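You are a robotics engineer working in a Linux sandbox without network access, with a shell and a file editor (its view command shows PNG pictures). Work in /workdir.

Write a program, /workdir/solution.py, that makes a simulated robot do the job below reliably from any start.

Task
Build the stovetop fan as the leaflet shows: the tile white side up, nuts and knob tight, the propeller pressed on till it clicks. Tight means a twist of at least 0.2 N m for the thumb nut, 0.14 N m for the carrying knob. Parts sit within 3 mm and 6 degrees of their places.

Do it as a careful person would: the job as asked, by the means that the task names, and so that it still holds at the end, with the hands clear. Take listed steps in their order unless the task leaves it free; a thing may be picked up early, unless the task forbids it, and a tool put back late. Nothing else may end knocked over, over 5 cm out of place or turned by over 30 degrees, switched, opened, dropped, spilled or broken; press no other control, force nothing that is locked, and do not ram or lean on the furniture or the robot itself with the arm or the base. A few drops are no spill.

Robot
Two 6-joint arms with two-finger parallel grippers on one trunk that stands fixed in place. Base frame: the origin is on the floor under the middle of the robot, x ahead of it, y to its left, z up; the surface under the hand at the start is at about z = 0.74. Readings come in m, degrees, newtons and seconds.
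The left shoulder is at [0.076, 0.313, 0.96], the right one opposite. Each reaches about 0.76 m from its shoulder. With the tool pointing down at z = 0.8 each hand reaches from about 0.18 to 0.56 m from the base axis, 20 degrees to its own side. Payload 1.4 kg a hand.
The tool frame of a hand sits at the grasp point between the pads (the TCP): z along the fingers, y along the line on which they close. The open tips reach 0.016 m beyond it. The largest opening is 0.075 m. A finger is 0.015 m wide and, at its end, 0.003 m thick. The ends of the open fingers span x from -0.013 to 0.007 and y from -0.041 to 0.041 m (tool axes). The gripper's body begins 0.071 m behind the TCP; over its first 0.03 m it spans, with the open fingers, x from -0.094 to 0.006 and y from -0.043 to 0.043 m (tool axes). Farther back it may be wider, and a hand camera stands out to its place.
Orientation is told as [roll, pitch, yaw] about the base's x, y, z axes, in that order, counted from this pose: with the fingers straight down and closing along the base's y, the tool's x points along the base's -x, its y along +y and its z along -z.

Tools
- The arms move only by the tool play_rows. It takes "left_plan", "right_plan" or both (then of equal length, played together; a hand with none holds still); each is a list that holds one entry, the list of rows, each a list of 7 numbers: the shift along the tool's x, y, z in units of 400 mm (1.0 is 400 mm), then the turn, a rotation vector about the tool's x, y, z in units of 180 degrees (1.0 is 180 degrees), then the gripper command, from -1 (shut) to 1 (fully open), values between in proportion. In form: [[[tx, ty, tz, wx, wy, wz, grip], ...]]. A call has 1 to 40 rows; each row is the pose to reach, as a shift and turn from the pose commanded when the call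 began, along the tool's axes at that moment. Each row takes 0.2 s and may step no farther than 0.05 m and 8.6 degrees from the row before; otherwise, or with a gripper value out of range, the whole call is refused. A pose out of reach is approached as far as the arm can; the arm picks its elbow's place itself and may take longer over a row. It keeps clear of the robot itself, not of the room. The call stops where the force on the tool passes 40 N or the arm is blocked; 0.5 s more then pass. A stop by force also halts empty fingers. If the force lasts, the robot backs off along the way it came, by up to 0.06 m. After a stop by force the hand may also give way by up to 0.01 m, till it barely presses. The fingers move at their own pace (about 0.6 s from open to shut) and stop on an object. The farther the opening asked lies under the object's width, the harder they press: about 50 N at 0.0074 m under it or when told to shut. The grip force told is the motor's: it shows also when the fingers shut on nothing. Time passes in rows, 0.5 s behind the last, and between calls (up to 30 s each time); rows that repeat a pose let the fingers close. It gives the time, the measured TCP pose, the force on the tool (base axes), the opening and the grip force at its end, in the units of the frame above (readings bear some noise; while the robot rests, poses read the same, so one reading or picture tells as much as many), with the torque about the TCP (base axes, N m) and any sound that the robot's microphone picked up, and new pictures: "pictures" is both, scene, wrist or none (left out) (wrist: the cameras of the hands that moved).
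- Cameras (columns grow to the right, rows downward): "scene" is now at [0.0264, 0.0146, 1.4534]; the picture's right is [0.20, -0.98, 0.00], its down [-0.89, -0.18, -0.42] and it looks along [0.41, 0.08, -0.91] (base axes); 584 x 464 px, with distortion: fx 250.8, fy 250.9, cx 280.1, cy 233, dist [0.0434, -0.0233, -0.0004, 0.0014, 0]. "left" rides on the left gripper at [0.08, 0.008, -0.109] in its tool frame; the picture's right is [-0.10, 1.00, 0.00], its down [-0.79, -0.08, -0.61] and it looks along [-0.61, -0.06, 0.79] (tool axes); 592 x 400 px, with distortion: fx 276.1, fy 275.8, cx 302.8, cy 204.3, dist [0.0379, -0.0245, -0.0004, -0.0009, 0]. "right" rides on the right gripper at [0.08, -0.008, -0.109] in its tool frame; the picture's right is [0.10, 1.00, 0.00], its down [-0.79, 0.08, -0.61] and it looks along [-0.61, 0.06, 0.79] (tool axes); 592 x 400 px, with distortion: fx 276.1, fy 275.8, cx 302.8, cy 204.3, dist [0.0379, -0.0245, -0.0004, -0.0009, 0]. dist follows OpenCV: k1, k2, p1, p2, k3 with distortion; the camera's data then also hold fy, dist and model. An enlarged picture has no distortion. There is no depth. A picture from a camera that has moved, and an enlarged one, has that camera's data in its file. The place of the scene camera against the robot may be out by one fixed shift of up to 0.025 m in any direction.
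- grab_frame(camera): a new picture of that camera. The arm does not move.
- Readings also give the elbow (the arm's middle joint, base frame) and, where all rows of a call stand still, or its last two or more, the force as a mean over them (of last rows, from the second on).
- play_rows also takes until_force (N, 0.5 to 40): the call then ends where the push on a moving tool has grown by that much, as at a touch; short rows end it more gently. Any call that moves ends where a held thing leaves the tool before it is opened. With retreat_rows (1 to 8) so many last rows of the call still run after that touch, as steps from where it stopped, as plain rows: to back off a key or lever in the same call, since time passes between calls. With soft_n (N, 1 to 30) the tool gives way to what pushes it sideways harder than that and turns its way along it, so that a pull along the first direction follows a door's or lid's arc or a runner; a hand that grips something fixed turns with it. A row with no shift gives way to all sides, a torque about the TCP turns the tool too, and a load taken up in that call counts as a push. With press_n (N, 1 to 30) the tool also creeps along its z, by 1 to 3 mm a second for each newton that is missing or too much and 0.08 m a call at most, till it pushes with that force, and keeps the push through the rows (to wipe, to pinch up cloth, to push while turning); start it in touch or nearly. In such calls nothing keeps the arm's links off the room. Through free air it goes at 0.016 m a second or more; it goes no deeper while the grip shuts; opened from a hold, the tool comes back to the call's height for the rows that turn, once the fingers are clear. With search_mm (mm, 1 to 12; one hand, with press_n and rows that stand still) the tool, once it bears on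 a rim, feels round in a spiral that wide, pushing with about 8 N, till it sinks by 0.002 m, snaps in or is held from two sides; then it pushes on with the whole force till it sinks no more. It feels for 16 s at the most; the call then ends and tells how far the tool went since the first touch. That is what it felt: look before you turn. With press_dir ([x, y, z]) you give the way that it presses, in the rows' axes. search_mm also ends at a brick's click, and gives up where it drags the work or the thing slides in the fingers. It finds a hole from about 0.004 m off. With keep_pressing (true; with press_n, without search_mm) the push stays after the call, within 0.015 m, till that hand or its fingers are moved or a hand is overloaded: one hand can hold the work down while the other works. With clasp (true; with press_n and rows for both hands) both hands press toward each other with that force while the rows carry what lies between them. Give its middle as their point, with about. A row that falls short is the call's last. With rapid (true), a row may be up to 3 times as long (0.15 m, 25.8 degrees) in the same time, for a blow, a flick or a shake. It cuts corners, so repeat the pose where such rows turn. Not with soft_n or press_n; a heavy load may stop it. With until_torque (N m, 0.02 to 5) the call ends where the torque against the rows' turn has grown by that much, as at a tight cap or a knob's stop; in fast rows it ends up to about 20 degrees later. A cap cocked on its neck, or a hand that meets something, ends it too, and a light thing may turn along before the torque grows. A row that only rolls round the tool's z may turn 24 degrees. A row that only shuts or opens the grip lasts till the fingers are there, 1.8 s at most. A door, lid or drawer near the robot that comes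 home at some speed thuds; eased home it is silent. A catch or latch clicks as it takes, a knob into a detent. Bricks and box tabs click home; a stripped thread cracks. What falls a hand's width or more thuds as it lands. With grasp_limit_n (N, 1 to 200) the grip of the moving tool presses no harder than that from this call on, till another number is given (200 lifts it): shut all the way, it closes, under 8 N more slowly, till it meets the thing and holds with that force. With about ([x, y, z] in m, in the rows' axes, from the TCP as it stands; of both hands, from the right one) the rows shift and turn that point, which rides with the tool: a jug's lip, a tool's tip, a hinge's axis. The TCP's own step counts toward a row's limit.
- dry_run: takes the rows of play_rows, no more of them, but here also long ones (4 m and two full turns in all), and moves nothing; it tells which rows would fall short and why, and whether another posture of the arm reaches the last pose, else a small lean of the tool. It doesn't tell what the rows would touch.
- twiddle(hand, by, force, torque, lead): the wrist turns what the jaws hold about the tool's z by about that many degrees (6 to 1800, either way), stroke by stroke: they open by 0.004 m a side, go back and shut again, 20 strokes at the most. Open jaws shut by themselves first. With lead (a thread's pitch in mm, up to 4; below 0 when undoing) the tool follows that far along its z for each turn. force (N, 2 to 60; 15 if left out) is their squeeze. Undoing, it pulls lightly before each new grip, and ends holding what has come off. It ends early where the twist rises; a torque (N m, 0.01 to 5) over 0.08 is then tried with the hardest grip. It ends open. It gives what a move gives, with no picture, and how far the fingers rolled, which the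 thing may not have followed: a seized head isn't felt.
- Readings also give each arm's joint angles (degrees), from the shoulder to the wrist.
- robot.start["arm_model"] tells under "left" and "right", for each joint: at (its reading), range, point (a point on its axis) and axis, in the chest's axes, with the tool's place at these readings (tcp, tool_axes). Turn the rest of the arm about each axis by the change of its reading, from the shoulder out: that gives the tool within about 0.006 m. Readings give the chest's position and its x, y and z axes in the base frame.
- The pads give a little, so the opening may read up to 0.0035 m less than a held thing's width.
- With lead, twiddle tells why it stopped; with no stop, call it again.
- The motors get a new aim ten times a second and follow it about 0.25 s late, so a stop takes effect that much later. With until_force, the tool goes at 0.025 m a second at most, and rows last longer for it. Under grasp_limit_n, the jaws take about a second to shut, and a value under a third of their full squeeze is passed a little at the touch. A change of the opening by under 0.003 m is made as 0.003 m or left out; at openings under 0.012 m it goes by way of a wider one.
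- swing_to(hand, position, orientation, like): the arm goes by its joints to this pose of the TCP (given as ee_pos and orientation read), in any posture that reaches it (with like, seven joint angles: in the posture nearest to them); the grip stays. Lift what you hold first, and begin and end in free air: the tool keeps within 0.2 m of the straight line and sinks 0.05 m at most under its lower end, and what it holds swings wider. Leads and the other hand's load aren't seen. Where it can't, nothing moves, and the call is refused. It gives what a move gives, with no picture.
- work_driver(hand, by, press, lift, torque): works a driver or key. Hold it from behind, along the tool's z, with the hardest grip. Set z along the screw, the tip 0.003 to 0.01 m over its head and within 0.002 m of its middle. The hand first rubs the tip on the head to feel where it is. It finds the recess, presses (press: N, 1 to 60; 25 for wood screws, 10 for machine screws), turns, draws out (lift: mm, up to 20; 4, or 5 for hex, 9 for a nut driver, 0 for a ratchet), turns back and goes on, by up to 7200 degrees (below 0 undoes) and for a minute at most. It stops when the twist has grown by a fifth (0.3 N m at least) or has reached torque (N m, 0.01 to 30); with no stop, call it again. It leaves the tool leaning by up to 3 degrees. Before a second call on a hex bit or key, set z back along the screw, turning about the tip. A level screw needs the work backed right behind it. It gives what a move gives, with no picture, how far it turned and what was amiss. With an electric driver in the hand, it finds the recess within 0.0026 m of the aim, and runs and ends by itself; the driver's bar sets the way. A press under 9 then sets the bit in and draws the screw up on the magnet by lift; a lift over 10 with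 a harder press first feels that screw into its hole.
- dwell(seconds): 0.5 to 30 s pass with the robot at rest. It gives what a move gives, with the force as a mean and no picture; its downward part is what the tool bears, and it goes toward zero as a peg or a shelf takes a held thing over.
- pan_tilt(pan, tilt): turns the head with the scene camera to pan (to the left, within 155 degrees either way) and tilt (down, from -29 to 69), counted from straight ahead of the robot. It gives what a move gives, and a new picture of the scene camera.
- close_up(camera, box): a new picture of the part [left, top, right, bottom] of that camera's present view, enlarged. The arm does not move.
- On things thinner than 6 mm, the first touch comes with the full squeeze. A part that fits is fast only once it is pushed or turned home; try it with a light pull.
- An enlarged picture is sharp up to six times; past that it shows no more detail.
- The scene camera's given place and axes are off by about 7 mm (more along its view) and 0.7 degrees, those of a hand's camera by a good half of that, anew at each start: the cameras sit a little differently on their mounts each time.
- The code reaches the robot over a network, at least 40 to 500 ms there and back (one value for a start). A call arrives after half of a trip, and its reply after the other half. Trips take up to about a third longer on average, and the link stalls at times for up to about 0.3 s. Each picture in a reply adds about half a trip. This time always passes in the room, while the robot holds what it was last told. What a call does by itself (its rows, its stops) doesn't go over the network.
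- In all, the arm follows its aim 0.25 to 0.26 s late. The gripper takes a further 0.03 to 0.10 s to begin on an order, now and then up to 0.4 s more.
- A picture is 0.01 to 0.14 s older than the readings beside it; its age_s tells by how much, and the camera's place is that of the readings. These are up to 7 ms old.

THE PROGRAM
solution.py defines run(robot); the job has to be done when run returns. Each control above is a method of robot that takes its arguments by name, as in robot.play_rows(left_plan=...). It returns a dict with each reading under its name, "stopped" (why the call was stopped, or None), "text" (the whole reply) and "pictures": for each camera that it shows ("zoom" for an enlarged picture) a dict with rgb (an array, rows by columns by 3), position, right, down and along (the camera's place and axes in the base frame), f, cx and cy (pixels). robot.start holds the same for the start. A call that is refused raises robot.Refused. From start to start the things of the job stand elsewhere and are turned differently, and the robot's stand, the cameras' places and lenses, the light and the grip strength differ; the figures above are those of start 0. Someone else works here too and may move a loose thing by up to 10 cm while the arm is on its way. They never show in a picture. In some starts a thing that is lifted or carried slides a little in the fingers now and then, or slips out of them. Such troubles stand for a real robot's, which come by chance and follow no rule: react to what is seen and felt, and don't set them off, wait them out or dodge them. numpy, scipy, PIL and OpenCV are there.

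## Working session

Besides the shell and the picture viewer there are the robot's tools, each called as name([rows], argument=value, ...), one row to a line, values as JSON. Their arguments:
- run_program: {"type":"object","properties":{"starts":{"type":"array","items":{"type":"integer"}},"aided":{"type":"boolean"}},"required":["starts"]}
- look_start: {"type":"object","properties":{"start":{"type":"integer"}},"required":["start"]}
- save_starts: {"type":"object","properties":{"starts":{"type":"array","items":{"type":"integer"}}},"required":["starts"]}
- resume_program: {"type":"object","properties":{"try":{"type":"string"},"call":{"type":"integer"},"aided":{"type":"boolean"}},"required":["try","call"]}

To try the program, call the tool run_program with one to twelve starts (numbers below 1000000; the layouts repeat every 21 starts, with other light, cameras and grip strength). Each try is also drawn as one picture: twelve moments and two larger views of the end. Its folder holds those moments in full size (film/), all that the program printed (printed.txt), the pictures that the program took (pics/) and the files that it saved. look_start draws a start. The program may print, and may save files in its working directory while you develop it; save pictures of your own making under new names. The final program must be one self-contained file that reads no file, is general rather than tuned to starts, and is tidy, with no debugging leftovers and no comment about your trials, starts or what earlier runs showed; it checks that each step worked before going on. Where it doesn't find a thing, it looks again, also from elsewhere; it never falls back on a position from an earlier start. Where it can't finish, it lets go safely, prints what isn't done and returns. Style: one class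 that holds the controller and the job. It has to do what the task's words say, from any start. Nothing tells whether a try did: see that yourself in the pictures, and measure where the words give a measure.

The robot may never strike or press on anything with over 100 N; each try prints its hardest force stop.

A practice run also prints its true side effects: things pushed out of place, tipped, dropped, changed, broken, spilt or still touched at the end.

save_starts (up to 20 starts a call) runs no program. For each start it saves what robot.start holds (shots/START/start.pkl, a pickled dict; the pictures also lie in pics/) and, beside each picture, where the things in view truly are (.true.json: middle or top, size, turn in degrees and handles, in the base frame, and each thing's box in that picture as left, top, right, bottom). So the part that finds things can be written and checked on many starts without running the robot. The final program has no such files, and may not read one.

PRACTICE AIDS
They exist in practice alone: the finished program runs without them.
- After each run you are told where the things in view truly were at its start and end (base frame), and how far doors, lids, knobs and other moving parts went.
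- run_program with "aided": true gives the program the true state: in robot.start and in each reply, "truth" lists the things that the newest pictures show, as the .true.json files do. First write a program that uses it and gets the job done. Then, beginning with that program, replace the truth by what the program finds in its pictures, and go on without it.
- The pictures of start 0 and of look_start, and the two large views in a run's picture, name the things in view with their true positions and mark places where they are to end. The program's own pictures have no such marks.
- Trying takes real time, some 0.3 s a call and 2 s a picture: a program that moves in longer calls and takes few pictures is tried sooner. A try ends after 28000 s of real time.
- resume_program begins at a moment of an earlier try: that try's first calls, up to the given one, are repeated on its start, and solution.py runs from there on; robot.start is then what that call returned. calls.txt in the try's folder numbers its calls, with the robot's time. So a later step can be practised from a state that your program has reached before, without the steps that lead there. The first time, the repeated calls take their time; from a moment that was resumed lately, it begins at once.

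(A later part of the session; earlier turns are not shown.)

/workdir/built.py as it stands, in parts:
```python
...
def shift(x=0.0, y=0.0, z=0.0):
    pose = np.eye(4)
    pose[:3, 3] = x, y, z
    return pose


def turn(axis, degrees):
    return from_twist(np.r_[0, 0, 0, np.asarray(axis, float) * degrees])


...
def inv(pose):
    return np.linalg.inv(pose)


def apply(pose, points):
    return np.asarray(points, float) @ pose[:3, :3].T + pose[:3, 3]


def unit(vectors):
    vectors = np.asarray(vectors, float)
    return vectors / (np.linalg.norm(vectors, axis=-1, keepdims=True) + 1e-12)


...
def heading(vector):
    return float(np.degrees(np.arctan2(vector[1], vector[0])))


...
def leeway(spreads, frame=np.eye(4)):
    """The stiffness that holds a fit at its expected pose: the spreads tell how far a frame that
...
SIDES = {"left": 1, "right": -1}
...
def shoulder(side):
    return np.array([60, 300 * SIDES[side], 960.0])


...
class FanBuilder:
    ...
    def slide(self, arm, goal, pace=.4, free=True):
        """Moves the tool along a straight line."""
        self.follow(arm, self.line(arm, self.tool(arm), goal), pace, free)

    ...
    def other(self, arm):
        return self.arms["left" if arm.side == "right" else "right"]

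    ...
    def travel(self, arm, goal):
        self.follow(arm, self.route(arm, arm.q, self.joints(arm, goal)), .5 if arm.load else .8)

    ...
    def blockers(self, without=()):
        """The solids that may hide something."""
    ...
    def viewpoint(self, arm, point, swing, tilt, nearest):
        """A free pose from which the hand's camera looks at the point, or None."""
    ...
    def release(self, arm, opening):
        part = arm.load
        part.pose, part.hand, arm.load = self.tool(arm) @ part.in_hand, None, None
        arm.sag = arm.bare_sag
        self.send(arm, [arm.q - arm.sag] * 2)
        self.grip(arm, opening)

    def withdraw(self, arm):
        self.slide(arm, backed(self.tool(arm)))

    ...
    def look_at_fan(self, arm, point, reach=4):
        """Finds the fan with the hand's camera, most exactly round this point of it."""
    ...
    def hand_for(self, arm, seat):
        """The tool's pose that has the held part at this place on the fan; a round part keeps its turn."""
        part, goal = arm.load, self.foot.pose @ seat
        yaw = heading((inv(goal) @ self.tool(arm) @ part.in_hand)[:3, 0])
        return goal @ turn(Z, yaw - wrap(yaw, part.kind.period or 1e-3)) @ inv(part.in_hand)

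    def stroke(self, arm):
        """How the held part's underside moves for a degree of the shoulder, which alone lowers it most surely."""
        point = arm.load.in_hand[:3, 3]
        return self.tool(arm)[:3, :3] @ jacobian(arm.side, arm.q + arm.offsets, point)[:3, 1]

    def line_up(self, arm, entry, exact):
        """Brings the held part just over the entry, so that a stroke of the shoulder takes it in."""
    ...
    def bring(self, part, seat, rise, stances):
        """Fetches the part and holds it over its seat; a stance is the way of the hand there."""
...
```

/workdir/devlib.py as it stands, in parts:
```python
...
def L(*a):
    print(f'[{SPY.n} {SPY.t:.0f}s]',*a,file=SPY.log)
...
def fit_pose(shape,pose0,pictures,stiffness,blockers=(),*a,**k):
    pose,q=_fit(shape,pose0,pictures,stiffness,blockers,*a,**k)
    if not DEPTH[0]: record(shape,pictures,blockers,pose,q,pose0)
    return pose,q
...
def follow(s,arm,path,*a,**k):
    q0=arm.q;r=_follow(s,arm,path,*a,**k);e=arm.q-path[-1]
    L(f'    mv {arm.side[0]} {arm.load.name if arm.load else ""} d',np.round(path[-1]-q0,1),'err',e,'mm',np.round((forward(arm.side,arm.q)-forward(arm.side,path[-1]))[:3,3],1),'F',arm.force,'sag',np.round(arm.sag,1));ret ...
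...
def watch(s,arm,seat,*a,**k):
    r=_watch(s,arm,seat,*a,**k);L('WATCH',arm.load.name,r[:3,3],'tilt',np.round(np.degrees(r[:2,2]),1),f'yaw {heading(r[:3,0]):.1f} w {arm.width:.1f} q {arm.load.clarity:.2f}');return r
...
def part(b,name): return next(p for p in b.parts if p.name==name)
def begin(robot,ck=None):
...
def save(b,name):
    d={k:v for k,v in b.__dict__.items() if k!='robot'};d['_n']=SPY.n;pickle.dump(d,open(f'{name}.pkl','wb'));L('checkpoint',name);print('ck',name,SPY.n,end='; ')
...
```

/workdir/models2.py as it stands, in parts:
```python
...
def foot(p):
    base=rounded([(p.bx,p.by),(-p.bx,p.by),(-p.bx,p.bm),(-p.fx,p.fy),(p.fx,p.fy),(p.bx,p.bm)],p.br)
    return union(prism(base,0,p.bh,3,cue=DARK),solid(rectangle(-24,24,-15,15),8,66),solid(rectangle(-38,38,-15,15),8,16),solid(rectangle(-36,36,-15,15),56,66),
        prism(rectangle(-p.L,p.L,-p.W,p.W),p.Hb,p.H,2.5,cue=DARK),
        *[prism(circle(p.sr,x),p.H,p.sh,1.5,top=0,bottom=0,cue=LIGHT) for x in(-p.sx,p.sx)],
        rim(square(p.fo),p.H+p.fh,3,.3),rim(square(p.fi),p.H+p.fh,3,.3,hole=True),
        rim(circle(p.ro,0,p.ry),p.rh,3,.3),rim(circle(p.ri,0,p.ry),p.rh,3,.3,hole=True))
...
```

```bash
cd /workdir && cat src/m_handling.py src/n_fitting.py; cat devlib.py dev_a.py dev_b.py dev_c.py; cat mk.sh lg ed.py
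```

```text
    # ------------------------------------------------------------ picking up and putting down

    def usable(self, part, pose, ways, spare=4, choice=25):
        """Those ways to grip the part that have room at this pose, the easiest first."""
        pose, obstacles = upright(pose, TABLE), self.obstacles([part], 7)
        balls, rated = gripper_balls(part.kind.opening), []
        own = pack(moved(part.shape, pose)["solids"])
        for way in ways:
            arm, hold = self.arms[way.side], pose @ grasp(part.kind, way)
            q = self.joints(arm, hold)
            margin = joint_margin(q)
            if margin > spare and joint_margin(self.joints(arm, backed(hold))) > 1:
                placed = arm_balls(arm.side, q + arm.offsets, balls)
                if clearance(placed, obstacles) > 1.5 and clearance(placed, own) > 1.5:
                    rated.append((way.tilt + 2 * max(0, 20 - margin) + abs(q[5]) / 8 + abs(q[4] - 90) / 8, way))
        rated.sort(key=lambda pair: pair[0])
        return [way for effort, way in rated if effort < rated[0][0] + choice]

    def ways(self, part):
        return [Way(side, azimuth, tilt) for side in SIDES for azimuth in part.kind.azimuths
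                for tilt in (0, 10, 20, 30, 35, 40, 45, 50, 55)]

    def is_vacant(self, part, pose):
        """Whether the part can stand at this pose, clear of the other parts and of the building site."""
        points = apply(pose, part.shape["point"][::8])[:, :2]
        if part is not self.foot and in_site(points):
            return False
        others = [apply(other.pose, other.shape["point"][::8])[:, :2] for other in self.parts
                  if other is not part and other.pose is not None and other.hand is None]
        return all(cdist(points, other).min() > 35 for other in others)

    def plan_hop(self, part, is_goal):
        """A way to grip the part and a place to put it, from which it can be gripped as wanted, or at
        least more easily than now."""
        ways = self.usable(part, part.pose, self.ways(part)) or self.usable(part, part.pose, self.ways(part), 0)
        ways = [way for side in SIDES for way in [way for way in ways if way.side == side][:4]]
        spots = sorted(SPOTS, key=lambda spot: np.linalg.norm(spot - part.pose[:2, 3]))
        best = (-np.inf, None, None)
        for spot, way in itertools.product(spots, ways):
            outward = heading(spot - shoulder(way.side)[:2]) - way.azimuth
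            for swing in (0, -20, 20, -40, 40, -60, 60, -80, 80):
                pose = standing(*spot, outward + swing)
                if self.is_vacant(part, pose) and self.usable(part, pose, [way], 8):
                    if is_goal(pose):
                        return way, pose
                    score = self.random.random() * 30 - np.linalg.norm(spot - SITE[:2, 3]) / 5 + abs(swing) / 4
                    best = max(best, (score, way, pose), key=lambda choice: choice[0])
        if best[1] is None:
            raise Setback(f"no hand can take the {part.name}")
        return best[1:]

    def fetch(self, part, wanted):
        """Gets the part into a hand in one of the wanted ways, with regrips on the table as needed."""
        for _ in range(5):
            ways = self.usable(part, part.pose, wanted, 8)
            if ways:
                self.pick(part, ways[0])
                return ways[0]
            way, pose = self.plan_hop(part, lambda pose: self.usable(part, pose, wanted, 14))
            self.pick(part, way)
            self.put(part, pose)
        raise Setback(f"the {part.name} does not come to lie as needed")

    def pick(self, part, way):
        arm, kind = self.arms[way.side], part.kind
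        hold = grasp(kind, way)
        self.park(self.other(arm))
        self.grip(arm, kind.opening)
        self.travel(arm, shift(z=15) @ backed(part.pose @ hold))
        if not self.sight(part, arm.side, 22):
            raise Setback(f"the {part.name} is not where it was")
        self.slide(arm, backed(upright(part.pose) @ hold))
        if not self.sight(part, arm.side, 6):
            raise Setback(f"the {part.name} has gone")
        self.slide(arm, upright(part.pose) @ hold, free=False)
        for _ in range(4):
            if not self.sight(part, arm.side, 3):
                raise Setback(f"the {part.name} is not between the fingers")
            goal = upright(part.pose) @ hold
            if np.linalg.norm(apply(goal, kind.pad) - apply(self.tool(arm), kind.pad)) < 1.5 + way.tilt / 40:
                break
            self.nudge(arm, goal, kind.pad, np.diag([1, 1, 1, .7, .7, .7]), False)
        self.grip(arm, 0)
        part.in_hand, part.hold = centred(inv(self.tool(arm)) @ upright(part.pose), hold), hold
        part.hand, part.clarity, arm.load = arm, .8, part
        self.inspect(arm)
        arm.bare_sag, arm.moves = arm.sag, np.full(6, 0 if kind.size > 50 else 2)
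        self.slide(arm, shift(z=40) @ self.tool(arm) @ shift(z=-10))
        self.inspect(arm)

    def inspect(self, arm, picture=None):
        """Checks that the hand holds its part, and finds how it sits between the fingers."""
        part = arm.load
        if not -5 < arm.width - part.kind.width < 2.5:
            raise Setback(f"the fingers do not hold the {part.name}")
        picture = picture or self.zoom(arm.side, apply(self.tool(arm) @ part.in_hand, part.shape["point"]), 6)
        pad = self.tool(arm) @ shift(*part.kind.pad)
        pose, expected = self.tool(arm) @ part.in_hand, self.tool(arm) @ centred(part.in_hand, part.hold)
        known = ([picture], leeway([4, .4, 4, .7, 4, 1], inv(pose) @ pad), self.blockers([part]))
        found, quality = fit_pose(part.shape, pose, *known, 1, expected)
        if quality < part.clarity - .1:
            guesses = [pad @ turn(Y, angle) @ inv(pad) @ pose for angle in range(-20, 21, 5)]
            other, merit = max(fit_pose(part.shape, pose, *known, 3, expected), search_pose(part.shape, guesses, *known),
                               key=lambda fit: fit[1])
            if merit > quality + .04:
                found, quality = other, merit
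        if quality < SEEN:
            raise Setback(f"the {part.name} does not show between the fingers")
        part.in_hand, part.clarity = inv(self.tool(arm)) @ found, quality

    def put(self, part, pose):
        """Stands the held part on the table."""
        arm = part.hand
        self.travel(arm, shift(z=30) @ pose @ inv(part.in_hand))
        self.inspect(arm)
        self.slide(arm, shift(z=6) @ pose @ inv(part.in_hand))
        self.slide(arm, shift(z=-4) @ pose @ inv(part.in_hand), .1, False)
        self.release(arm, part.kind.opening)
        part.pose = upright(part.pose, TABLE)
        self.withdraw(arm)
        if not self.sight(part, arm.side, 10):
            raise Setback(f"the {part.name} does not stand where it was put")

    def release(self, arm, opening):
        part = arm.load
        part.pose, part.hand, arm.load = self.tool(arm) @ part.in_hand, None, None
        arm.sag = arm.bare_sag
        self.send(arm, [arm.q - arm.sag] * 2)
        self.grip(arm, opening)

    def withdraw(self, arm):
        self.slide(arm, backed(self.tool(arm)))

    def set_up_foot(self):
        """Clears the building site and stands the foot on it, facing the robot."""
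        for part in self.parts[1:]:
            if part.pose is not None and in_site(apply(part.pose, part.shape["point"])):
                way, pose = self.plan_hop(part, lambda pose: True)
                self.pick(part, way)
                self.put(part, pose)
        self.fetch(self.foot, self.usable(self.foot, SITE, self.ways(self.foot), 8, 100))
        self.put(self.foot, SITE)
    # ------------------------------------------------------------ fitting parts to the fan

    def look_at_fan(self, arm, point, reach=4):
        """Finds the fan with the hand's camera, most exactly round this point of it."""
        fan = self.foot
        pictures = [self.zoom(arm.side, apply(fan.pose, fan.shape["point"]), reach + 3),
                    self.zoom(arm.side, apply(fan.pose, [point]), 36)]
        stiffness, blockers = leeway([20, 20, 5, 1, 1, 5]), self.blockers([fan])
        pose, quality = fit_pose(fan.shape, fan.pose, pictures, stiffness, blockers, min(reach, 4))
        if quality < SEEN or reach > 4:
            guesses = [fan.pose @ turn(Z, yaw) for yaw in range(-9, 10, 3)]
            pose, quality = search_pose(fan.shape, guesses, pictures, stiffness, blockers, 20)
        if quality < SEEN:
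            raise Setback("the fan does not show")
        fan.pose = pose
        return pictures[1]

    def watch(self, arm, seat, reach=4):
        """Looks at the fan and at the held part. Gives the part's pose as seen from its seat."""
        part = arm.load
        point = apply(inv(self.foot.pose) @ self.tool(arm) @ part.in_hand, part.kind.middle * [1, 1, 0])
        picture = self.look_at_fan(arm, point, reach)
        self.inspect(arm, picture if part.kind.size < 50 else None)
        return inv(self.foot.pose @ seat) @ self.tool(arm) @ part.in_hand

    def hand_for(self, arm, seat):
        """The tool's pose that has the held part at this place on the fan; a round part keeps its turn."""
        part, goal = arm.load, self.foot.pose @ seat
        yaw = heading((inv(goal) @ self.tool(arm) @ part.in_hand)[:3, 0])
        return goal @ turn(Z, yaw - wrap(yaw, part.kind.period or 1e-3)) @ inv(part.in_hand)

    def stroke(self, arm):
        """How the held part's underside moves for a degree of the shoulder, which alone lowers it most surely."""
        point = arm.load.in_hand[:3, 3]
        return self.tool(arm)[:3, :3] @ jacobian(arm.side, arm.q + arm.offsets, point)[:3, 1]

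    def line_up(self, arm, entry, exact):
        """Brings the held part just over the entry, so that a stroke of the shoulder takes it in."""
        for attempt in range(16):
            self.watch(arm, entry)
            slope = self.stroke(arm) / self.stroke(arm)[2]
            goal, point = shift(*slope * 4) @ self.hand_for(arm, entry), arm.load.in_hand[:3, 3]
            weights = np.diag([1, 1, .2, .5, .5, arm.load.kind.size / 100 if arm.load.kind.period else .05])
            weights[:2, 2] = -slope[:2]
            now = self.tool(arm) @ shift(*point)
            error = weights @ np.kron(np.eye(2), now[:3, :3]) @ to_twist(inv(now) @ goal @ shift(*point))
            if np.hypot(*error[:2]) < exact * (1 + attempt / 10) and np.abs(error[2:]).max() < .55 + attempt / 30:
                return
            self.nudge(arm, goal, point, weights)
        raise Setback(f"the {arm.load.name} does not come to rest over its place")

    def enter(self, arm, seat, rise, depth, exact):
        """Lowers the held part till it is that deep in what guides it to its seat. One camera tells
        distance poorly, so after a miss the height of the touch corrects it, and the aim is varied."""
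        entry, part = seat @ shift(z=rise), arm.load
        for aside in (0, 0, 1, -1, 0, 2, -2, 0):
            sight = inv(self.foot.pose)[:3, :3] @ self.camera(arm.side)["pose"][:3, 2]
            aim = shift(*unit(sight * [1, 1, 0]) * aside * 2 * exact) @ entry
            self.slide(arm, shift(z=6) @ self.hand_for(arm, aim))
            self.line_up(arm, aim, exact)
            height = (inv(self.foot.pose @ entry) @ self.tool(arm) @ part.in_hand)[2, 3]
            self.follow(arm, [arm.q + np.eye(6)[1] * (height + depth + 4) / -self.stroke(arm)[2]], .1, False)
            height = self.watch(arm, entry)[2, 3]
            if height < -.6 * depth:
                return
            farther = np.clip(-height * sight[2] / (sight[2] ** 2 + .15), -2, 2)
            part.shape = moved(part.shape, np.diag([1 + farther / 140] * 3 + [1]))
            part.in_hand = shift(*arm.mount[:3, 2] * farther) @ part.in_hand
        raise Setback(f"the {part.name} does not go in")

    def bring(self, part, seat, rise, stances):
        """Fetches the part and holds it over its seat; a stance is the way of the hand there."""
        turns = range(0, 360, part.kind.period or 15)
        wanted = {Way(side, (azimuth - yaw) % 360, tilt): yaw for side, azimuth, tilt in stances for yaw in turns}
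        way = self.fetch(part, list(wanted))
        arm = part.hand
        self.travel(arm, shift(z=rise + 25) @ self.foot.pose @ seat @ turn(Z, wanted[way]) @ inv(part.in_hand))
        self.watch(arm, seat, 15)
        return arm

    def insert(self, part, seat, rise, stances, exact):
        arm = self.bring(part, seat, rise, stances)
        self.enter(arm, seat, rise, min(rise, 5), exact)
        for _ in range(4):
            if self.watch(arm, seat)[2, 3] < 1:
                break
            self.slide(arm, shift(z=-2) @ self.hand_for(arm, seat), .15, False)
        self.release(arm, part.kind.width + 10)
        self.withdraw(arm)
        self.confirm(arm, part, seat)

    def confirm(self, arm, part, seat):
        """Checks that the part sits in its place, and counts it to the fan from now on."""
        fan = self.foot
        yaw = heading((inv(fan.pose @ seat) @ part.pose)[:3, 0])
        seat = seat @ turn(Z, yaw - wrap(yaw, part.kind.period or 1e-3))
        part.pose = fan.pose @ seat
        self.look_at_fan(arm, apply(seat, part.kind.middle))
        picture = self.zoom(arm.side, apply(fan.pose @ seat, part.shape["point"]), 8)
        part.pose, quality = fit_pose(part.shape, fan.pose @ seat, [picture], leeway([3, 3, 3, 3, 3, 3]),
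                                      self.blockers([part]))
        error = to_twist(inv(fan.pose @ seat) @ part.pose)
        if quality < SEEN or np.linalg.norm(error[:3]) > 2.5 or np.hypot(*error[3:5]) > 4:
            raise Setback(f"the {part.name} does not sit in its place")
        fan.shape = union(fan.shape, moved(part.shape, seat @ standing(*error[[0, 1, 5]], 0)))
        self.parts = [other for other in self.parts if other is not part]
import pickle,os
np.set_printoptions(precision=2,suppress=True,linewidth=200)
def truth_pose(t):
    n=t['name'].split()[-1]; c=np.array(t['centre'])*1000
    return standing(c[0],c[1],t['yaw'])@shift(*{'foot':(0,18.5,0),'block':(0,3.5,0),'motor':(0,21.5,0)}.get(n,(0,0,0)))
def small(p): return {k:(np.clip(np.rint(v),0,255).astype(np.uint8) if k=='image' else v) for k,v in p.items() if isinstance(k,str)}
def draw(pic,shape,pose,blockers=(),g=.7,a=None):
    if a is None: a=np.ascontiguousarray((255*(np.clip(pic['image'][:,:,::-1],0,255)/255.)**g).astype(np.uint8))
    e=visible_edges(shape,pose,pic,blockers)
    if len(e['index']):
      e['spread']=np.hypot(.6,.15*e['scale']);e['offset'],e['merit']=edge_candidates(pic,e,4);gap,tr=match_edges(e,e['pixel'],e['spread'])
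      for u,t in zip(e['pixel'],tr): cv2.circle(a,tuple(np.rint(u*16).astype(int)),12,(0,255,0) if t>.4 else (0,0,255),-1,cv2.LINE_AA,4)
    return a
class Spy:
    """wraps the robot: counts calls, logs"""
    def __init__(s,robot,n=0): s._r=robot;s.n=n;s.start=robot.start;s.Refused=robot.Refused;s.t=0;s.truth=None;s.log=open('log.txt','w',buffering=1)
    def __getattr__(s,name):
        f=getattr(s._r,name)
        def g(**k):
            s.n+=1;r=f(**k);s.t=r.get('time',s.t);s.last=r
            if r.get('truth'): s.truth=r['truth']
            if r.get('stopped') or name in('twiddle',) or 'press_n' in k or r.get('sound') or r.get('sounds'): L(name,{a:b for a,b in k.items() if 'plan' not in a},'->',' | '.join(l for l in r['text'].split('\n') if not l.startswith(('left_','right_','chest','head','time','left joints','right joints')))[:600])
            return r
        return g
SPY=None
def L(*a):
    print(f'[{SPY.n} {SPY.t:.0f}s]',*a,file=SPY.log)
_search,_fit=search_pose,fit_pose
def named(shape): return next((n for n,k in KINDS.items() if len(k.shape['point'])==len(shape['point']) and len(k.shape['solids'])==len(shape['solids'])),'fan' if len(shape['point'])>300 else 'fing')
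DEPTH=[0];FITS=[]
def record(shape,pictures,blockers,pose,q,guess):
    d=to_twist(inv(guess)@pose);L(f'  fit {named(shape)} q={q:.2f} at',pose[:3,3],f'yaw {heading(pose[:3,0]):.1f} tilt {angle_between(pose[:3,2],Z):.1f} d',d)
    os.makedirs('fits',exist_ok=True)
    for i,p in enumerate(pictures): cv2.imwrite(f'fits/{SPY.n:04d}_{named(shape)}{i}.jpg',draw(p,shape,pose,blockers),[1,88])
    FITS.append(dict(n=SPY.n,name=named(shape),pose=pose,q=q,blockers=blockers,guess=guess,pics=[dict(small(p),image=cv2.imencode('.png',small(p)['image'])[1]) for p in pictures]))
def search_pose(shape,guesses,pictures,stiffness,blockers=(),*a,**k):
    DEPTH[0]+=1;pose,q=_search(shape,guesses,pictures,stiffness,blockers,*a,**k);DEPTH[0]-=1
    record(shape,pictures,blockers,pose,q,guesses[len(guesses)//2]);return pose,q
def fit_pose(shape,pose0,pictures,stiffness,blockers=(),*a,**k):
    pose,q=_fit(shape,pose0,pictures,stiffness,blockers,*a,**k)
    if not DEPTH[0]: record(shape,pictures,blockers,pose,q,pose0)
    return pose,q
_follow=FanBuilder.follow
def follow(s,arm,path,*a,**k):
    q0=arm.q;r=_follow(s,arm,path,*a,**k);e=arm.q-path[-1]
    L(f'    mv {arm.side[0]} {arm.load.name if arm.load else ""} d',np.round(path[-1]-q0,1),'err',e,'mm',np.round((forward(arm.side,arm.q)-forward(arm.side,path[-1]))[:3,3],1),'F',arm.force,'sag',np.round(arm.sag,1));return r
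FanBuilder.follow=follow
_watch=FanBuilder.watch
def watch(s,arm,seat,*a,**k):
    r=_watch(s,arm,seat,*a,**k);L('WATCH',arm.load.name,r[:3,3],'tilt',np.round(np.degrees(r[:2,2]),1),f'yaw {heading(r[:3,0]):.1f} w {arm.width:.1f} q {arm.load.clarity:.2f}');return r
FanBuilder.watch=watch
def part(b,name): return next(p for p in b.parts if p.name==name)
def begin(robot,ck=None):
    global SPY
    SPY=Spy(robot)
    if ck is None: return FanBuilder(SPY)
    b=FanBuilder.__new__(FanBuilder);d=pickle.load(open('/workdir/runs/'+ck,'rb'));SPY.n=d.pop('_n');b.__dict__.update(d);b.robot=SPY
    for p in b.parts:
        p.kind=KINDS[p.name]
        if p is not b.foot or len(b.parts)==11: p.shape=p.kind.shape
    for a in b.arms.values():
        if not hasattr(a,'sag'): a.sag=np.zeros(6);a.moves=np.full(6,2)
    return b
def save(b,name):
    d={k:v for k,v in b.__dict__.items() if k!='robot'};d['_n']=SPY.n;pickle.dump(d,open(f'{name}.pkl','wb'));L('checkpoint',name);print('ck',name,SPY.n,end='; ')
def guarded(f):
    def run(robot):
        import traceback
        try: f(robot)
        except Exception as e: L(traceback.format_exc());print('EXC',repr(e)[:200])
        pickle.dump(FITS,open('fits.pkl','wb'))
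    return run
@guarded
def run(robot):
    b=begin(robot)
    for arm in b.arms.values(): b.find_mount(arm)
    b.cameras['scene']=make_picture(b.call('pan_tilt',pan=0,tilt=55)['pictures']['scene'])
    b.survey();b.calibrate();b.survey()
    L([a.offsets for a in b.arms.values()],to_twist(b.head_error))
    for p in b.parts: L(p.name,None if p.pose is None else (p.pose[:3,3],round(heading(p.pose[:3,0]))))
    save(b,'cal')
@guarded
def run(robot):
    b=begin(robot,'014_start1/site.pkl')
    st=lambda az,ts:[(s,az,t) for s in SIDES for t in ts]
    b.insert(part(b,'tile'),shift(0,0,73.2),2.4,st(90,(0,10,20)),.6);save(b,'tile')
    b.insert(part(b,'spacer'),shift(60,0,73.2),30,st(90,(0,10,20)),.4)
    b.insert(part(b,'spacer'),shift(-60,0,73.2),30,st(90,(0,10,20)),.4);save(b,'spacers')
    b.insert(part(b,'thermometer'),shift(0,-57.9,7),4.1,st(90,(38,)),.6);save(b,'thermo')
@guarded
def run(robot):
    b=begin(robot,'014_start1/site.pkl')
    st=lambda az,ts:[(s,az,t) for s in SIDES for t in ts]
    t=part(b,'tile');seat=shift(0,0,73.2)
    a=b.bring(t,seat,2,st(90,(0,10,20)));o=b.other(a)
    p=next(p for ti in (42,35,28,20) for sw in (15,30,0,45) for p in [b.viewpoint(o,apply(b.foot.pose,(0,0,76)),sw,ti,230)] if p is not None);L(p);b.travel(o,p)
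    def side():
        b.look_at_fan(o,(0,0,75),15);pic=b.zoom(o.side,apply(b.foot.pose,[(0,0,78)]),24)
        P,q=search_pose(t.shape,[b.foot.pose@standing(0,0,0,76)],[pic],leeway([3,3,3,3,3,3]),b.blockers([t]),5);L('side',to_twist(inv(b.foot.pose@seat)@P))
    aim=shift(0,0,2)@seat
    b.slide(a,shift(z=6)@b.hand_for(a,aim));b.line_up(a,aim,.4)
    b.follow(a,[a.q+np.eye(6)[1]*1.6],.1,False);b.watch(a,seat);side()
    b.release(a,50);b.withdraw(a);side()
#!/bin/bash
cd /workdir; python3 - "$@" <<'P'
import sys,glob
parts=[open(f).read().rstrip('\n') for f in sorted(glob.glob('src/*.py'))]
out=''
for p in parts: out+=('' if not out else '\n\n' if p.startswith('    ') else '\n\n\n')+p
open('built.py','w').write(out+'\n')
for f in sys.argv[1:]: out+='\n\n\n'+open(f).read()
open('solution.py','w').write(out.rstrip('\n')+'\n')
P
#!/bin/bash
# lg RUN : log without fits and moves
grep -v "  fit\|  mv\|^    \|^  File" /workdir/runs/$1*/log.txt | cut -c1-${2:-170}
def sub(f,a,b,c=1):
    f=f if '.' in f else next(__import__('glob').iglob(f'src/{f}_*.py'))
    s=open(f).read(); assert a in s,(f,a); open(f,'w').write(s.replace(a,b) if c==0 else s.replace(a,b,c))
def setfn(f,name,new):
    """replace the def called name (method or function) by new text"""
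    import re
    f=f if '.' in f else next(__import__('glob').iglob(f'src/{f}_*.py'))
    s=open(f).read();m=re.search(r'^( *)def '+name+r'\(',s,re.M);assert m,(f,name);ind=m.group(1)
    e=re.search(r'\n+(?= {0,%d}\S)'%len(ind),s[m.end():]);end=m.end()+e.start() if e else len(s.rstrip('\n'))
    new=new.strip('\n')
    open(f,'w').write(s[:m.start()]+new+s[end:] if new else s[:m.start()].rstrip('\n')+s[end:])
```

```bash
cd /workdir && ls pics start0 start0/pics runs tmp | head -120; ls runs/022_start1 runs/022_start1/fits | head -80; cat shots/1/pics/*scene*.true.json 2>/dev/null | head -60; cat fl.py mont.py
```

```text
pics:

runs:
001_start0
004_start8
005_start9
006_start1
006_start12
007_start1
007_start2
008_start0
008_start1
008_start10
008_start11
008_start2
008_start3
008_start4
008_start5
008_start6
008_start7
008_start8
008_start9
009_start1
009_start8
010_start1
011_start0
011_start12
011_start14
011_start16
011_start3
011_start5
011_start9
012_start1
012_start5
013_start1
014_start1
015_start1
016_start1
017_start1
018_start1
019_start1
020_start1
021_start1
022_start1

start0:
pics

start0/pics:
000_left.json
000_left.png
000_right.json
000_right.png
000_scene.json
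000_scene.png

tmp:
O.pkl
V.pkl
V2.pkl
m.png
m2.png
m3.png
runs/022_start1:
calls.txt
film
film.png
fits
fits.pkl
log.txt
pics
printed.txt
solution.py

runs/022_start1/fits:
0094_tile0.jpg
0096_tile0.jpg
0098_tile0.jpg
0100_tile0.jpg
0102_tile0.jpg
0105_foot0.jpg
0105_foot1.jpg
0105_tile0.jpg
0109_foot0.jpg
0109_foot1.jpg
0109_tile0.jpg
0112_foot0.jpg
0112_foot1.jpg
0112_tile0.jpg
0115_foot0.jpg
0115_foot1.jpg
0115_tile0.jpg
0118_foot0.jpg
0118_foot1.jpg
0118_tile0.jpg
0120_foot0.jpg
0120_foot1.jpg
0121_tile0.jpg
0126_foot0.jpg
0126_foot1.jpg
0127_tile0.jpg
{"time_s": 0.0, "things": [{"name": "fan foot", "centre": [0.314, -0.025, 0.791], "size": [0.15, 0.137, 0.103], "yaw": -60.0, "tilt": 0, "foot_top_z": [0.74, 0.843], "box": [233, 220, 293, 284]}, {"name": "round thermometer", "centre": [0.57, -0.135, 0.747], "size": [0.038, 0.038, 0.015], "yaw": -151.0, "tilt": 0, "foot_top_z": [0.74, 0.755], "box": [280, 175, 292, 186]}, {"name": "thermo tile", "centre": [0.479, 0.093, 0.745], "size": [0.04, 0.04, 0.01], "yaw": -38.0, "tilt": 0, "foot_top_z": [0.74, 0.75], "box": [211, 208, 229, 224]}, {"name": "finned block", "centre": [0.587, 0.217, 0.79], "size": [0.15, 0.059, 0.101], "yaw": -105.0, "tilt": 0, "foot_top_z": [0.74, 0.841], "box": [153, 169, 204, 202]}, {"name": "fan motor", "centre": [0.453, -0.207, 0.755], "size": [0.038, 0.03, 0.043], "yaw": -101.0, "tilt": 90, "foot_top_z": [0.74, 0.77], "box": [310, 197, 322, 211]}, {"name": "insulating spacer", "centre": [0.545, 0.029, 0.745], "size": [0.022, 0.022, 0.01], "yaw": 3.0, "tilt": 0, "foot_top_z": [0.74, 0.75], "box": [234, 192, 241, 199]}, {"name": "insulating spacer", "centre": [0.477, 0.157, 0.745], "size": [0.022, 0.022, 0.01], "yaw": 69.0, "tilt": 0, "foot_top_z": [0.74, 0.75], "box": [195, 216, 203, 224]}, {"name":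 "thumb nut", "centre": [0.508, -0.279, 0.747], "size": [0.027, 0.027, 0.014], "yaw": -176.0, "tilt": 0, "foot_top_z": [0.74, 0.754], "box": [333, 184, 338, 192]}, {"name": "thumb nut", "centre": [0.381, -0.318, 0.747], "size": [0.027, 0.027, 0.014], "yaw": 40.0, "tilt": 0, "foot_top_z": [0.74, 0.754], "box": [353, 214, 362, 224]}, {"name": "carrying knob", "centre": [0.672, -0.027, 0.754], "size": [0.03, 0.03, 0.029], "yaw": -23.0, "tilt": 0, "foot_top_z": [0.74, 0.769], "box": [245, 155, 254, 165]}, {"name": "propeller", "centre": [0.539, -0.455, 0.755], "size": [0.16, 0.16, 0.031], "yaw": 47.0, "tilt": 0, "foot_top_z": [0.74, 0.771], "box": [369, 154, 407, 189]}]}import pickle
exec(open('built.py').read());exec(open('devlib.py').read().split('class Spy')[0])
def load(run,n=None,name=None):
    F=[f for f in pickle.load(open(f'runs/{run}/fits.pkl','rb')) if (n is None or f['n']==n) and (name is None or f['name']==name)]
    for f in F:
        for p in f['pics']:
            if p['image'].ndim<3: p['image']=cv2.imdecode(p['image'],1).astype(np.float32)
    return F
def show(p,g=.55,box=None,k=2):
    a=(255*(np.clip(p['image'][:,:,::-1],0,255)/255.)**g).astype(np.uint8)
    if box: a=a[box[1]:box[3],box[0]:box[2]]
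    return cv2.resize(a,None,fx=k,fy=k,interpolation=cv2.INTER_CUBIC)
import sys, cv2, numpy as np
def montage(files, out, cols=2, scale=1.0, label=True):
    ims=[]
    for f in files:
        im=cv2.imread(f) if isinstance(f,str) else f
        if scale!=1: im=cv2.resize(im,None,fx=scale,fy=scale,interpolation=cv2.INTER_AREA if scale<1 else cv2.INTER_CUBIC)
        im=im.copy()
        if label and isinstance(f,str): cv2.putText(im,'/'.join(f.split('/')[-3:]).replace('pics/',''),(4,14),0,0.45,(0,255,255),1)
        ims.append(im)
    h=max(i.shape[0] for i in ims); w=max(i.shape[1] for i in ims)
    rows=(len(ims)+cols-1)//cols
    M=np.zeros((rows*h,cols*w,3),np.uint8)
    for k,im in enumerate(ims):
        r,c=divmod(k,cols); M[r*h:r*h+im.shape[0],c*w:c*w+im.shape[1]]=im
    cv2.imwrite(out,M)
if __name__=='__main__':
    montage(sys.argv[4:],sys.argv[1],int(sys.argv[2]),float(sys.argv[3]))
```

View /workdir/start0/pics/000_scene.png

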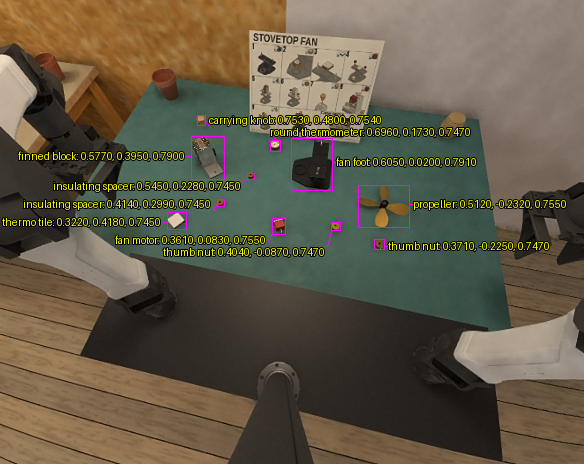

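```bash
cd /workdir && cat runs/022_start1/log.txt | cut -c1-200 | tail -40; cat runs/022_start1/printed.txt | cut -c1-300; python3 mont.py tmp/m.png 2 1 runs/022_start1/fits/0118_tile0.jpg runs/022_start1/fits/0118_foot0.jpg runs/022_start1/fits/0121_tile0.jpg runs/022_start1/fits/0127_tile0.jpg
```

```text
[97 174s]     mv l  d [ 0.1  2.9  3.7 -6.6 -0.1 -0.1] err [-0.14 -0.42  0.81 -0.22 -0.17 -0.34] mm [-1.2  1.7  0.2] F [-5.   2.1  0.3] sag [0. 0. 0. 0. 0. 0.]
[98 174s]   fit tile q=0.89 at [468.11  84.76 737.91] yaw 51.6 tilt 1.2 d [ 0.52  0.61  0.04 -0.45 -0.03  0.13]
[100 176s]   fit tile q=0.87 at [468.4   84.07 737.77] yaw 51.3 tilt 1.3 d [-0.03 -0.73 -0.05 -1.24 -0.18  0.06]
[101 179s]     mv l tile d [-0.  -3.5 -4.6  8.2 -0.  -0. ] err [ 0.    0.08  1.79 -1.04  0.   -0.13] mm [-3.8  2.2 -8. ] F [ 2.1 -1.5 -1.4] sag [0. 0. 0. 0. 0. 0.]
[102 179s]   fit tile q=0.87 at [464.01  86.48 779.7 ] yaw 51.3 tilt 0.5 d [ 0.02 -0.07 -0.08 -0.08 -0.03  0.04]
[103 186s]     mv l tile d [ 17.8 -28.6  37.1  -9.   -0.6  56.7] err [-0.16  0.47  0.44 -0.25  0.04  0.18] mm [-0.6  2.2 -4.8] F [-0.8  0.1 -1.5] sag [ 0.   0.2  0.1 -0.1  0.   0. ]
[105 186s]   fit foot q=0.71 at [293.25   0.32 739.24] yaw -89.8 tilt 0.6 d [ 1.7  -1.28 -1.14 -0.07 -0.3   0.02]
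[105 186s]   fit foot q=0.71 at [293.25   0.32 739.24] yaw -89.8 tilt 0.6 d [ 1.7  -1.28 -1.14 -0.07 -0.3   0.02]
[105 186s]   fit tile q=0.85 at [292.89   4.59 836.04] yaw 90.5 tilt 0.4 d [-0.03  0.19  0.15  0.4   0.1  -0.07]
[105 186s] WATCH tile [-3.35  0.22 23.64] tilt [0.7 0.7] yaw -179.8 w 39.3 q 0.85
[105 186s] [[  -0.29   -0.92    0.26  248.84]
 [  -0.69    0.39    0.62 -137.87]
 [  -0.67    0.     -0.74  841.45]
 [   0.      0.      0.      1.  ]]
[106 194s]     mv r  d [ 89.   -5.6  38.9 -58.6 -24.5 -30.5] err [ 0.08  0.04  0.02 -0.33  0.13  0.21] mm [0.7 0.6 0.3] F [-0.1  0.   0.7] sag [ 0.   0.   0.  -0.1  0.   0.1]
[107 196s]     mv l tile d [ 0.4  0.7  2.5 -4.2 -0.   0.2] err [-0.02  0.42  0.15 -0.03  0.02  0.11] mm [-0.9  1.2 -3.3] F [ 0.3 -0.2 -1.4] sag [ 0.   0.3  0.2 -0.1  0.   0. ]
[109 196s]   fit foot q=0.72 at [293.54   0.62 739.28] yaw -89.7 tilt 0.7 d [-0.29  0.3   0.04  0.02 -0.09  0.06]
[109 196s]   fit tile q=0.86 at [291.52   2.38 817.25] yaw 90.6 tilt 0.1 d [ 0.07  0.05  0.09  0.03 -0.05  0.19]
[109 196s] WATCH tile [-0.91 -1.53  2.8 ] tilt [0.5 0.4] yaw -179.7 w 39.3 q 0.86
[110 199s]     mv l tile d [ 0.   0.  -0.7  0.   0.  -0.7] err [-0.07  0.04  0.53  0.04 -0.05 -0.15] mm [-2.   2.7 -2.2] F [-1.   1.2 -1.9] sag [ 0.   0.3  0.3 -0.1  0.  -0. ]
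[112 199s]   fit foot q=0.72 at [293.57   0.68 739.12] yaw -89.7 tilt 0.7 d [-0.07  0.03 -0.16 -0.05  0.04  0.  ]
[112 199s]   fit tile q=0.86 at [291.92   2.46 817.34] yaw 89.9 tilt 0.2 d [-0.01 -0.01 -0.01 -0.03  0.   -0.04]
[112 199s] WATCH tile [-0.98 -1.22  3.04] tilt [0.4 0.3] yaw 179.6 w 39.3 q 0.86
[113 201s]     mv l tile d [ 0.   0.  -0.6  0.   0.   0. ] err [-0.06  0.03 -0.16  0.07 -0.01 -0.13] mm [ 0.7 -0.1  0.4] F [ 0.9  0.5 -1.2] sag [ 0.   0.3  0.3 -0.1  0.  -0. ]
[115 201s]   fit foot q=0.72 at [293.78   0.21 739.1 ] yaw -89.8 tilt 0.8 d [ 0.47  0.2  -0.03  0.04 -0.1  -0.03]
[115 201s]   fit tile q=0.86 at [294.71  -0.49 819.51] yaw 89.8 tilt 0.8 d [ 0.01 -0.02 -0.03  0.05 -0.02 -0.06]
[115 201s] WATCH tile [1.67 1.42 5.18] tilt [ 0.  -0.1] yaw 179.5 w 39.3 q 0.86
[116 205s]     mv l tile d [0.  1.6 0.  0.  0.  0. ] err [-0.03 -0.9  -0.1   0.17 -0.   -0.08] mm [ 1.4 -1.1  6.2] F [-0.5  0.5  1.9] sag [ 0.   0.3  0.3 -0.1  0.  -0. ]
[118 205s]   fit foot q=0.71 at [293.53   0.77 738.91] yaw -89.8 tilt 0.7 d [-0.56 -0.24 -0.19 -0.05  0.07 -0.  ]
[118 205s]   fit tile q=0.86 at [293.65   0.8  815.68] yaw 89.8 tilt 0.8 d [-0.05 -0.13 -0.02 -0.66  0.25 -0.03]
[118 205s] WATCH tile [0.79 0.53 3.56] tilt [ 0.2 -0.3] yaw 179.5 w 39.3 q 0.86
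[120 205s]   fit foot q=0.50 at [293.71   0.34 739.5 ] yaw -89.2 tilt 0.7 d [ 0.44  0.17  0.59 -0.44  1.3   0.59]
[120 205s]   fit foot q=0.61 at [295.25   1.52 738.53] yaw -89.8 tilt 0.3 d [-0.75  1.72 -0.38 -0.44  0.91 -0.07]
[121 205s]   fit tile q=0.74 at [296.13   1.77 814.49] yaw -90.3 tilt 2.6 d [-0.64  0.69 -0.04 -1.15  1.96 -0.48]
[121 205s] side [-0.64  0.69  2.76 -1.15  1.96 -0.48]
[124 213s]     mv l  d [-0.  -2.8 -5.   7.8  0.  -0. ] err [-0.09  0.31  0.1   0.15  0.   -0.08] mm [-0.6  1.6 -2.3] F [ 1.   0.5 -0.6] sag [0.  0.1 0.  0.  0.  0. ]
[126 213s]   fit foot q=0.57 at [295.03   1.28 738.72] yaw -89.8 tilt 0.4 d [ 0.24 -0.22  0.19 -0.04  0.02 -0.03]
[126 213s]   fit foot q=0.57 at [295.1    1.35 738.67] yaw -89.9 tilt 0.4 d [ 0.17 -0.15  0.15 -0.03  0.02 -0.04]
[127 213s]   fit tile q=0.78 at [295.13  -2.17 813.85] yaw -87.0 tilt 2.1 d [ 3.11 -0.2  -0.81 -0.28 -2.32  2.8 ]
[127 213s] side [ 3.11 -0.2   1.99 -0.28 -2.32  2.8 ]
```

View /workdir/tmp/m.png

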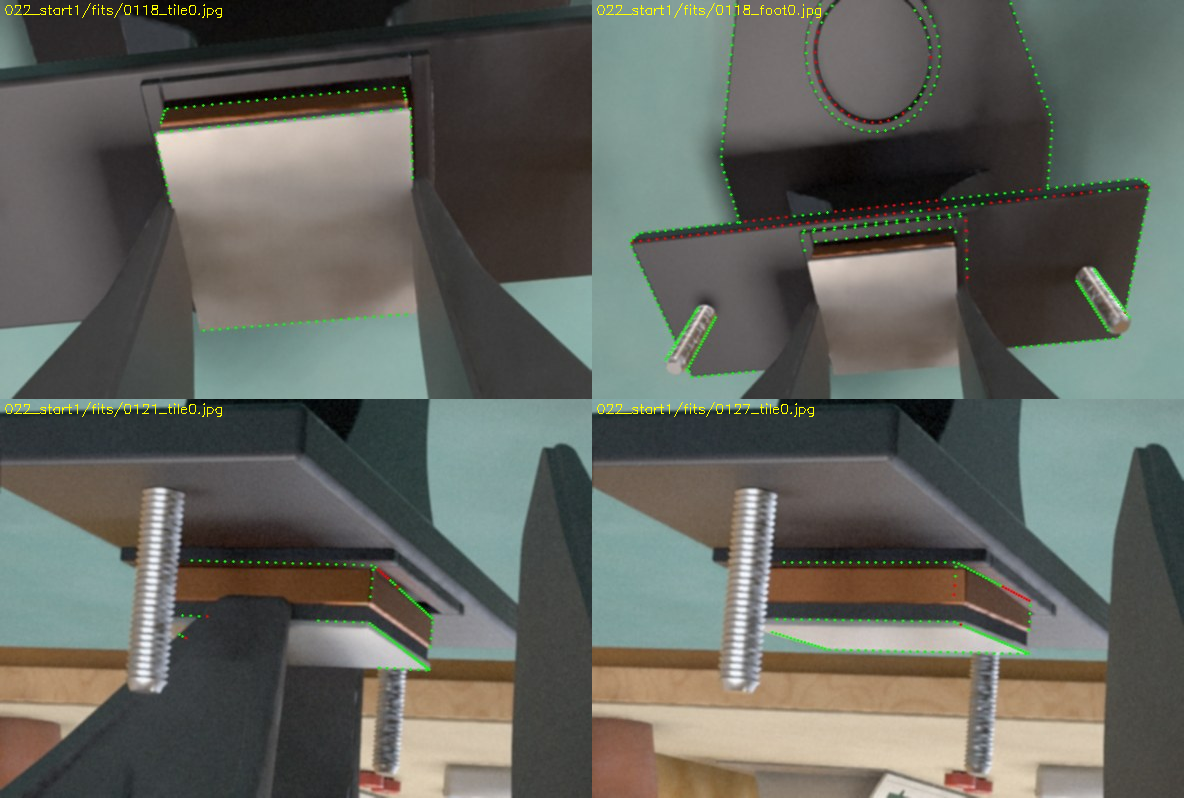

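```bash
cd /workdir && cat > dev_c.py <<'E'
def stereo(b,arms,t,guess,tag=''):
    pics=[];keep=b.foot.pose
    for a in arms:
        b.foot.pose=keep
        p=b.look_at_fan(a,guess[:3,3],15 if not hasattr(a,'seen') else 4);a.seen=1
        pics.append(dict(p,pose=keep@inv(b.foot.pose)@p['pose']))
    b.foot.pose=keep
    P,q=fit_pose(t.shape,keep@guess,pics,leeway([5,5,5,5,5,5]),b.blockers([t]),4)
    R=inv(keep)@P;L('STEREO',tag,R[:3,3],'tilt',np.round(np.degrees(R[:2,2]),1),f'yaw {heading(R[:3,0]):.1f} q {q:.2f}');return R
@guarded
def run(robot):
    b=begin(robot,'014_start1/site.pkl')
    st=lambda az,ts:[(s,az,t) for s in SIDES for t in ts]
    t=part(b,'tile');seat=shift(0,0,73.2)
    a=b.bring(t,seat,2,st(90,(0,10,20)));o=b.other(a)
    p=next(p for ti in (30,20,10) for sw in (0,15,30,45) for p in [b.viewpoint(o,apply(b.foot.pose,(0,0,76)),sw,ti,200)] if p is not None);L(p);b.travel(o,p)
    s=np.sign(apply(inv(b.foot.pose),shoulder(a.side)))*[1,1,0];L('corner',s)
    def cp(off,h,ang=4.5): return seat@shift(*s*(20-off)+Z*h)@turn(unit(np.cross(Z,s)),ang)@shift(*-s*20)
    def look(tag):
        r=b.watch(a,seat);stereo(b,[a,o],t,seat@r,tag)
    b.slide(a,b.hand_for(a,cp(3.5,8)));b.line_up(a,cp(3,2),.8);look('lined')
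    b.follow(a,[a.q+np.eye(6)[1]*8/-b.stroke(a)[2]],.1,False);look('down')
    for k in range(3):
        b.slide(a,b.hand_for(a,cp(-3-k,-1)),.1,False);look('drag')
    b.slide(a,b.hand_for(a,cp(-2,-1,0)),.1,False);look('flat')
    b.release(a,50);b.withdraw(a);stereo(b,[a,o],t,seat,'end');save(b,'tile')
E
./mk.sh devlib.py dev_c.py
```

```text
(no output)
```

resume_program(try="014_start1", call=91)

```text
start 1: the program ran to its end; ended at 256 s after 84 calls; force stops 0; side effects: none; picture: runs/023_start1/film.png
truly, at the start (base frame, m): fan foot middle [0.314, -0.025, 0.791], turned -60.0 degrees; round thermometer middle [0.57, -0.135, 0.747], turned -151.0 degrees; thermo tile middle [0.479, 0.093, 0.745], turned -38.0 degrees; finned block middle [0.587, 0.217, 0.79], turned -105.0 degrees; fan motor middle [0.453, -0.207, 0.755], turned -101.0 degrees; insulating spacer middle [0.545, 0.029, 0.745], turned 3.0 degrees; insulating spacer middle [0.477, 0.157, 0.745], turned 69.0 degrees; thumb nut middle [0.508, -0.279, 0.747], turned -176.0 degrees; thumb nut middle [0.381, -0.318, 0.747], turned 40.0 degrees; carrying knob middle [0.672, -0.027, 0.754], turned -23.0 degrees; propeller middle [0.539, -0.455, 0.755], turned 47.0 degrees
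truly, at the end (base frame, m): fan foot middle [0.287, 0.01, 0.791], turned -89.0 degrees; round thermometer middle [0.57, -0.135, 0.747], turned -151.0 degrees; thermo tile middle [0.306, 0.01, 0.819], turned 1.0 degrees; finned block middle [0.587, 0.217, 0.79], turned -105.0 degrees; fan motor middle [0.453, -0.207, 0.755], turned -101.0 degrees; insulating spacer middle [0.545, 0.029, 0.745], turned 3.0 degrees; insulating spacer middle [0.477, 0.157, 0.745], turned 69.0 degrees; carrying knob middle [0.672, -0.027, 0.754], turned -23.0 degrees; propeller middle [0.539, -0.455, 0.755], turned 47.0 degrees
ck tile 175;
```

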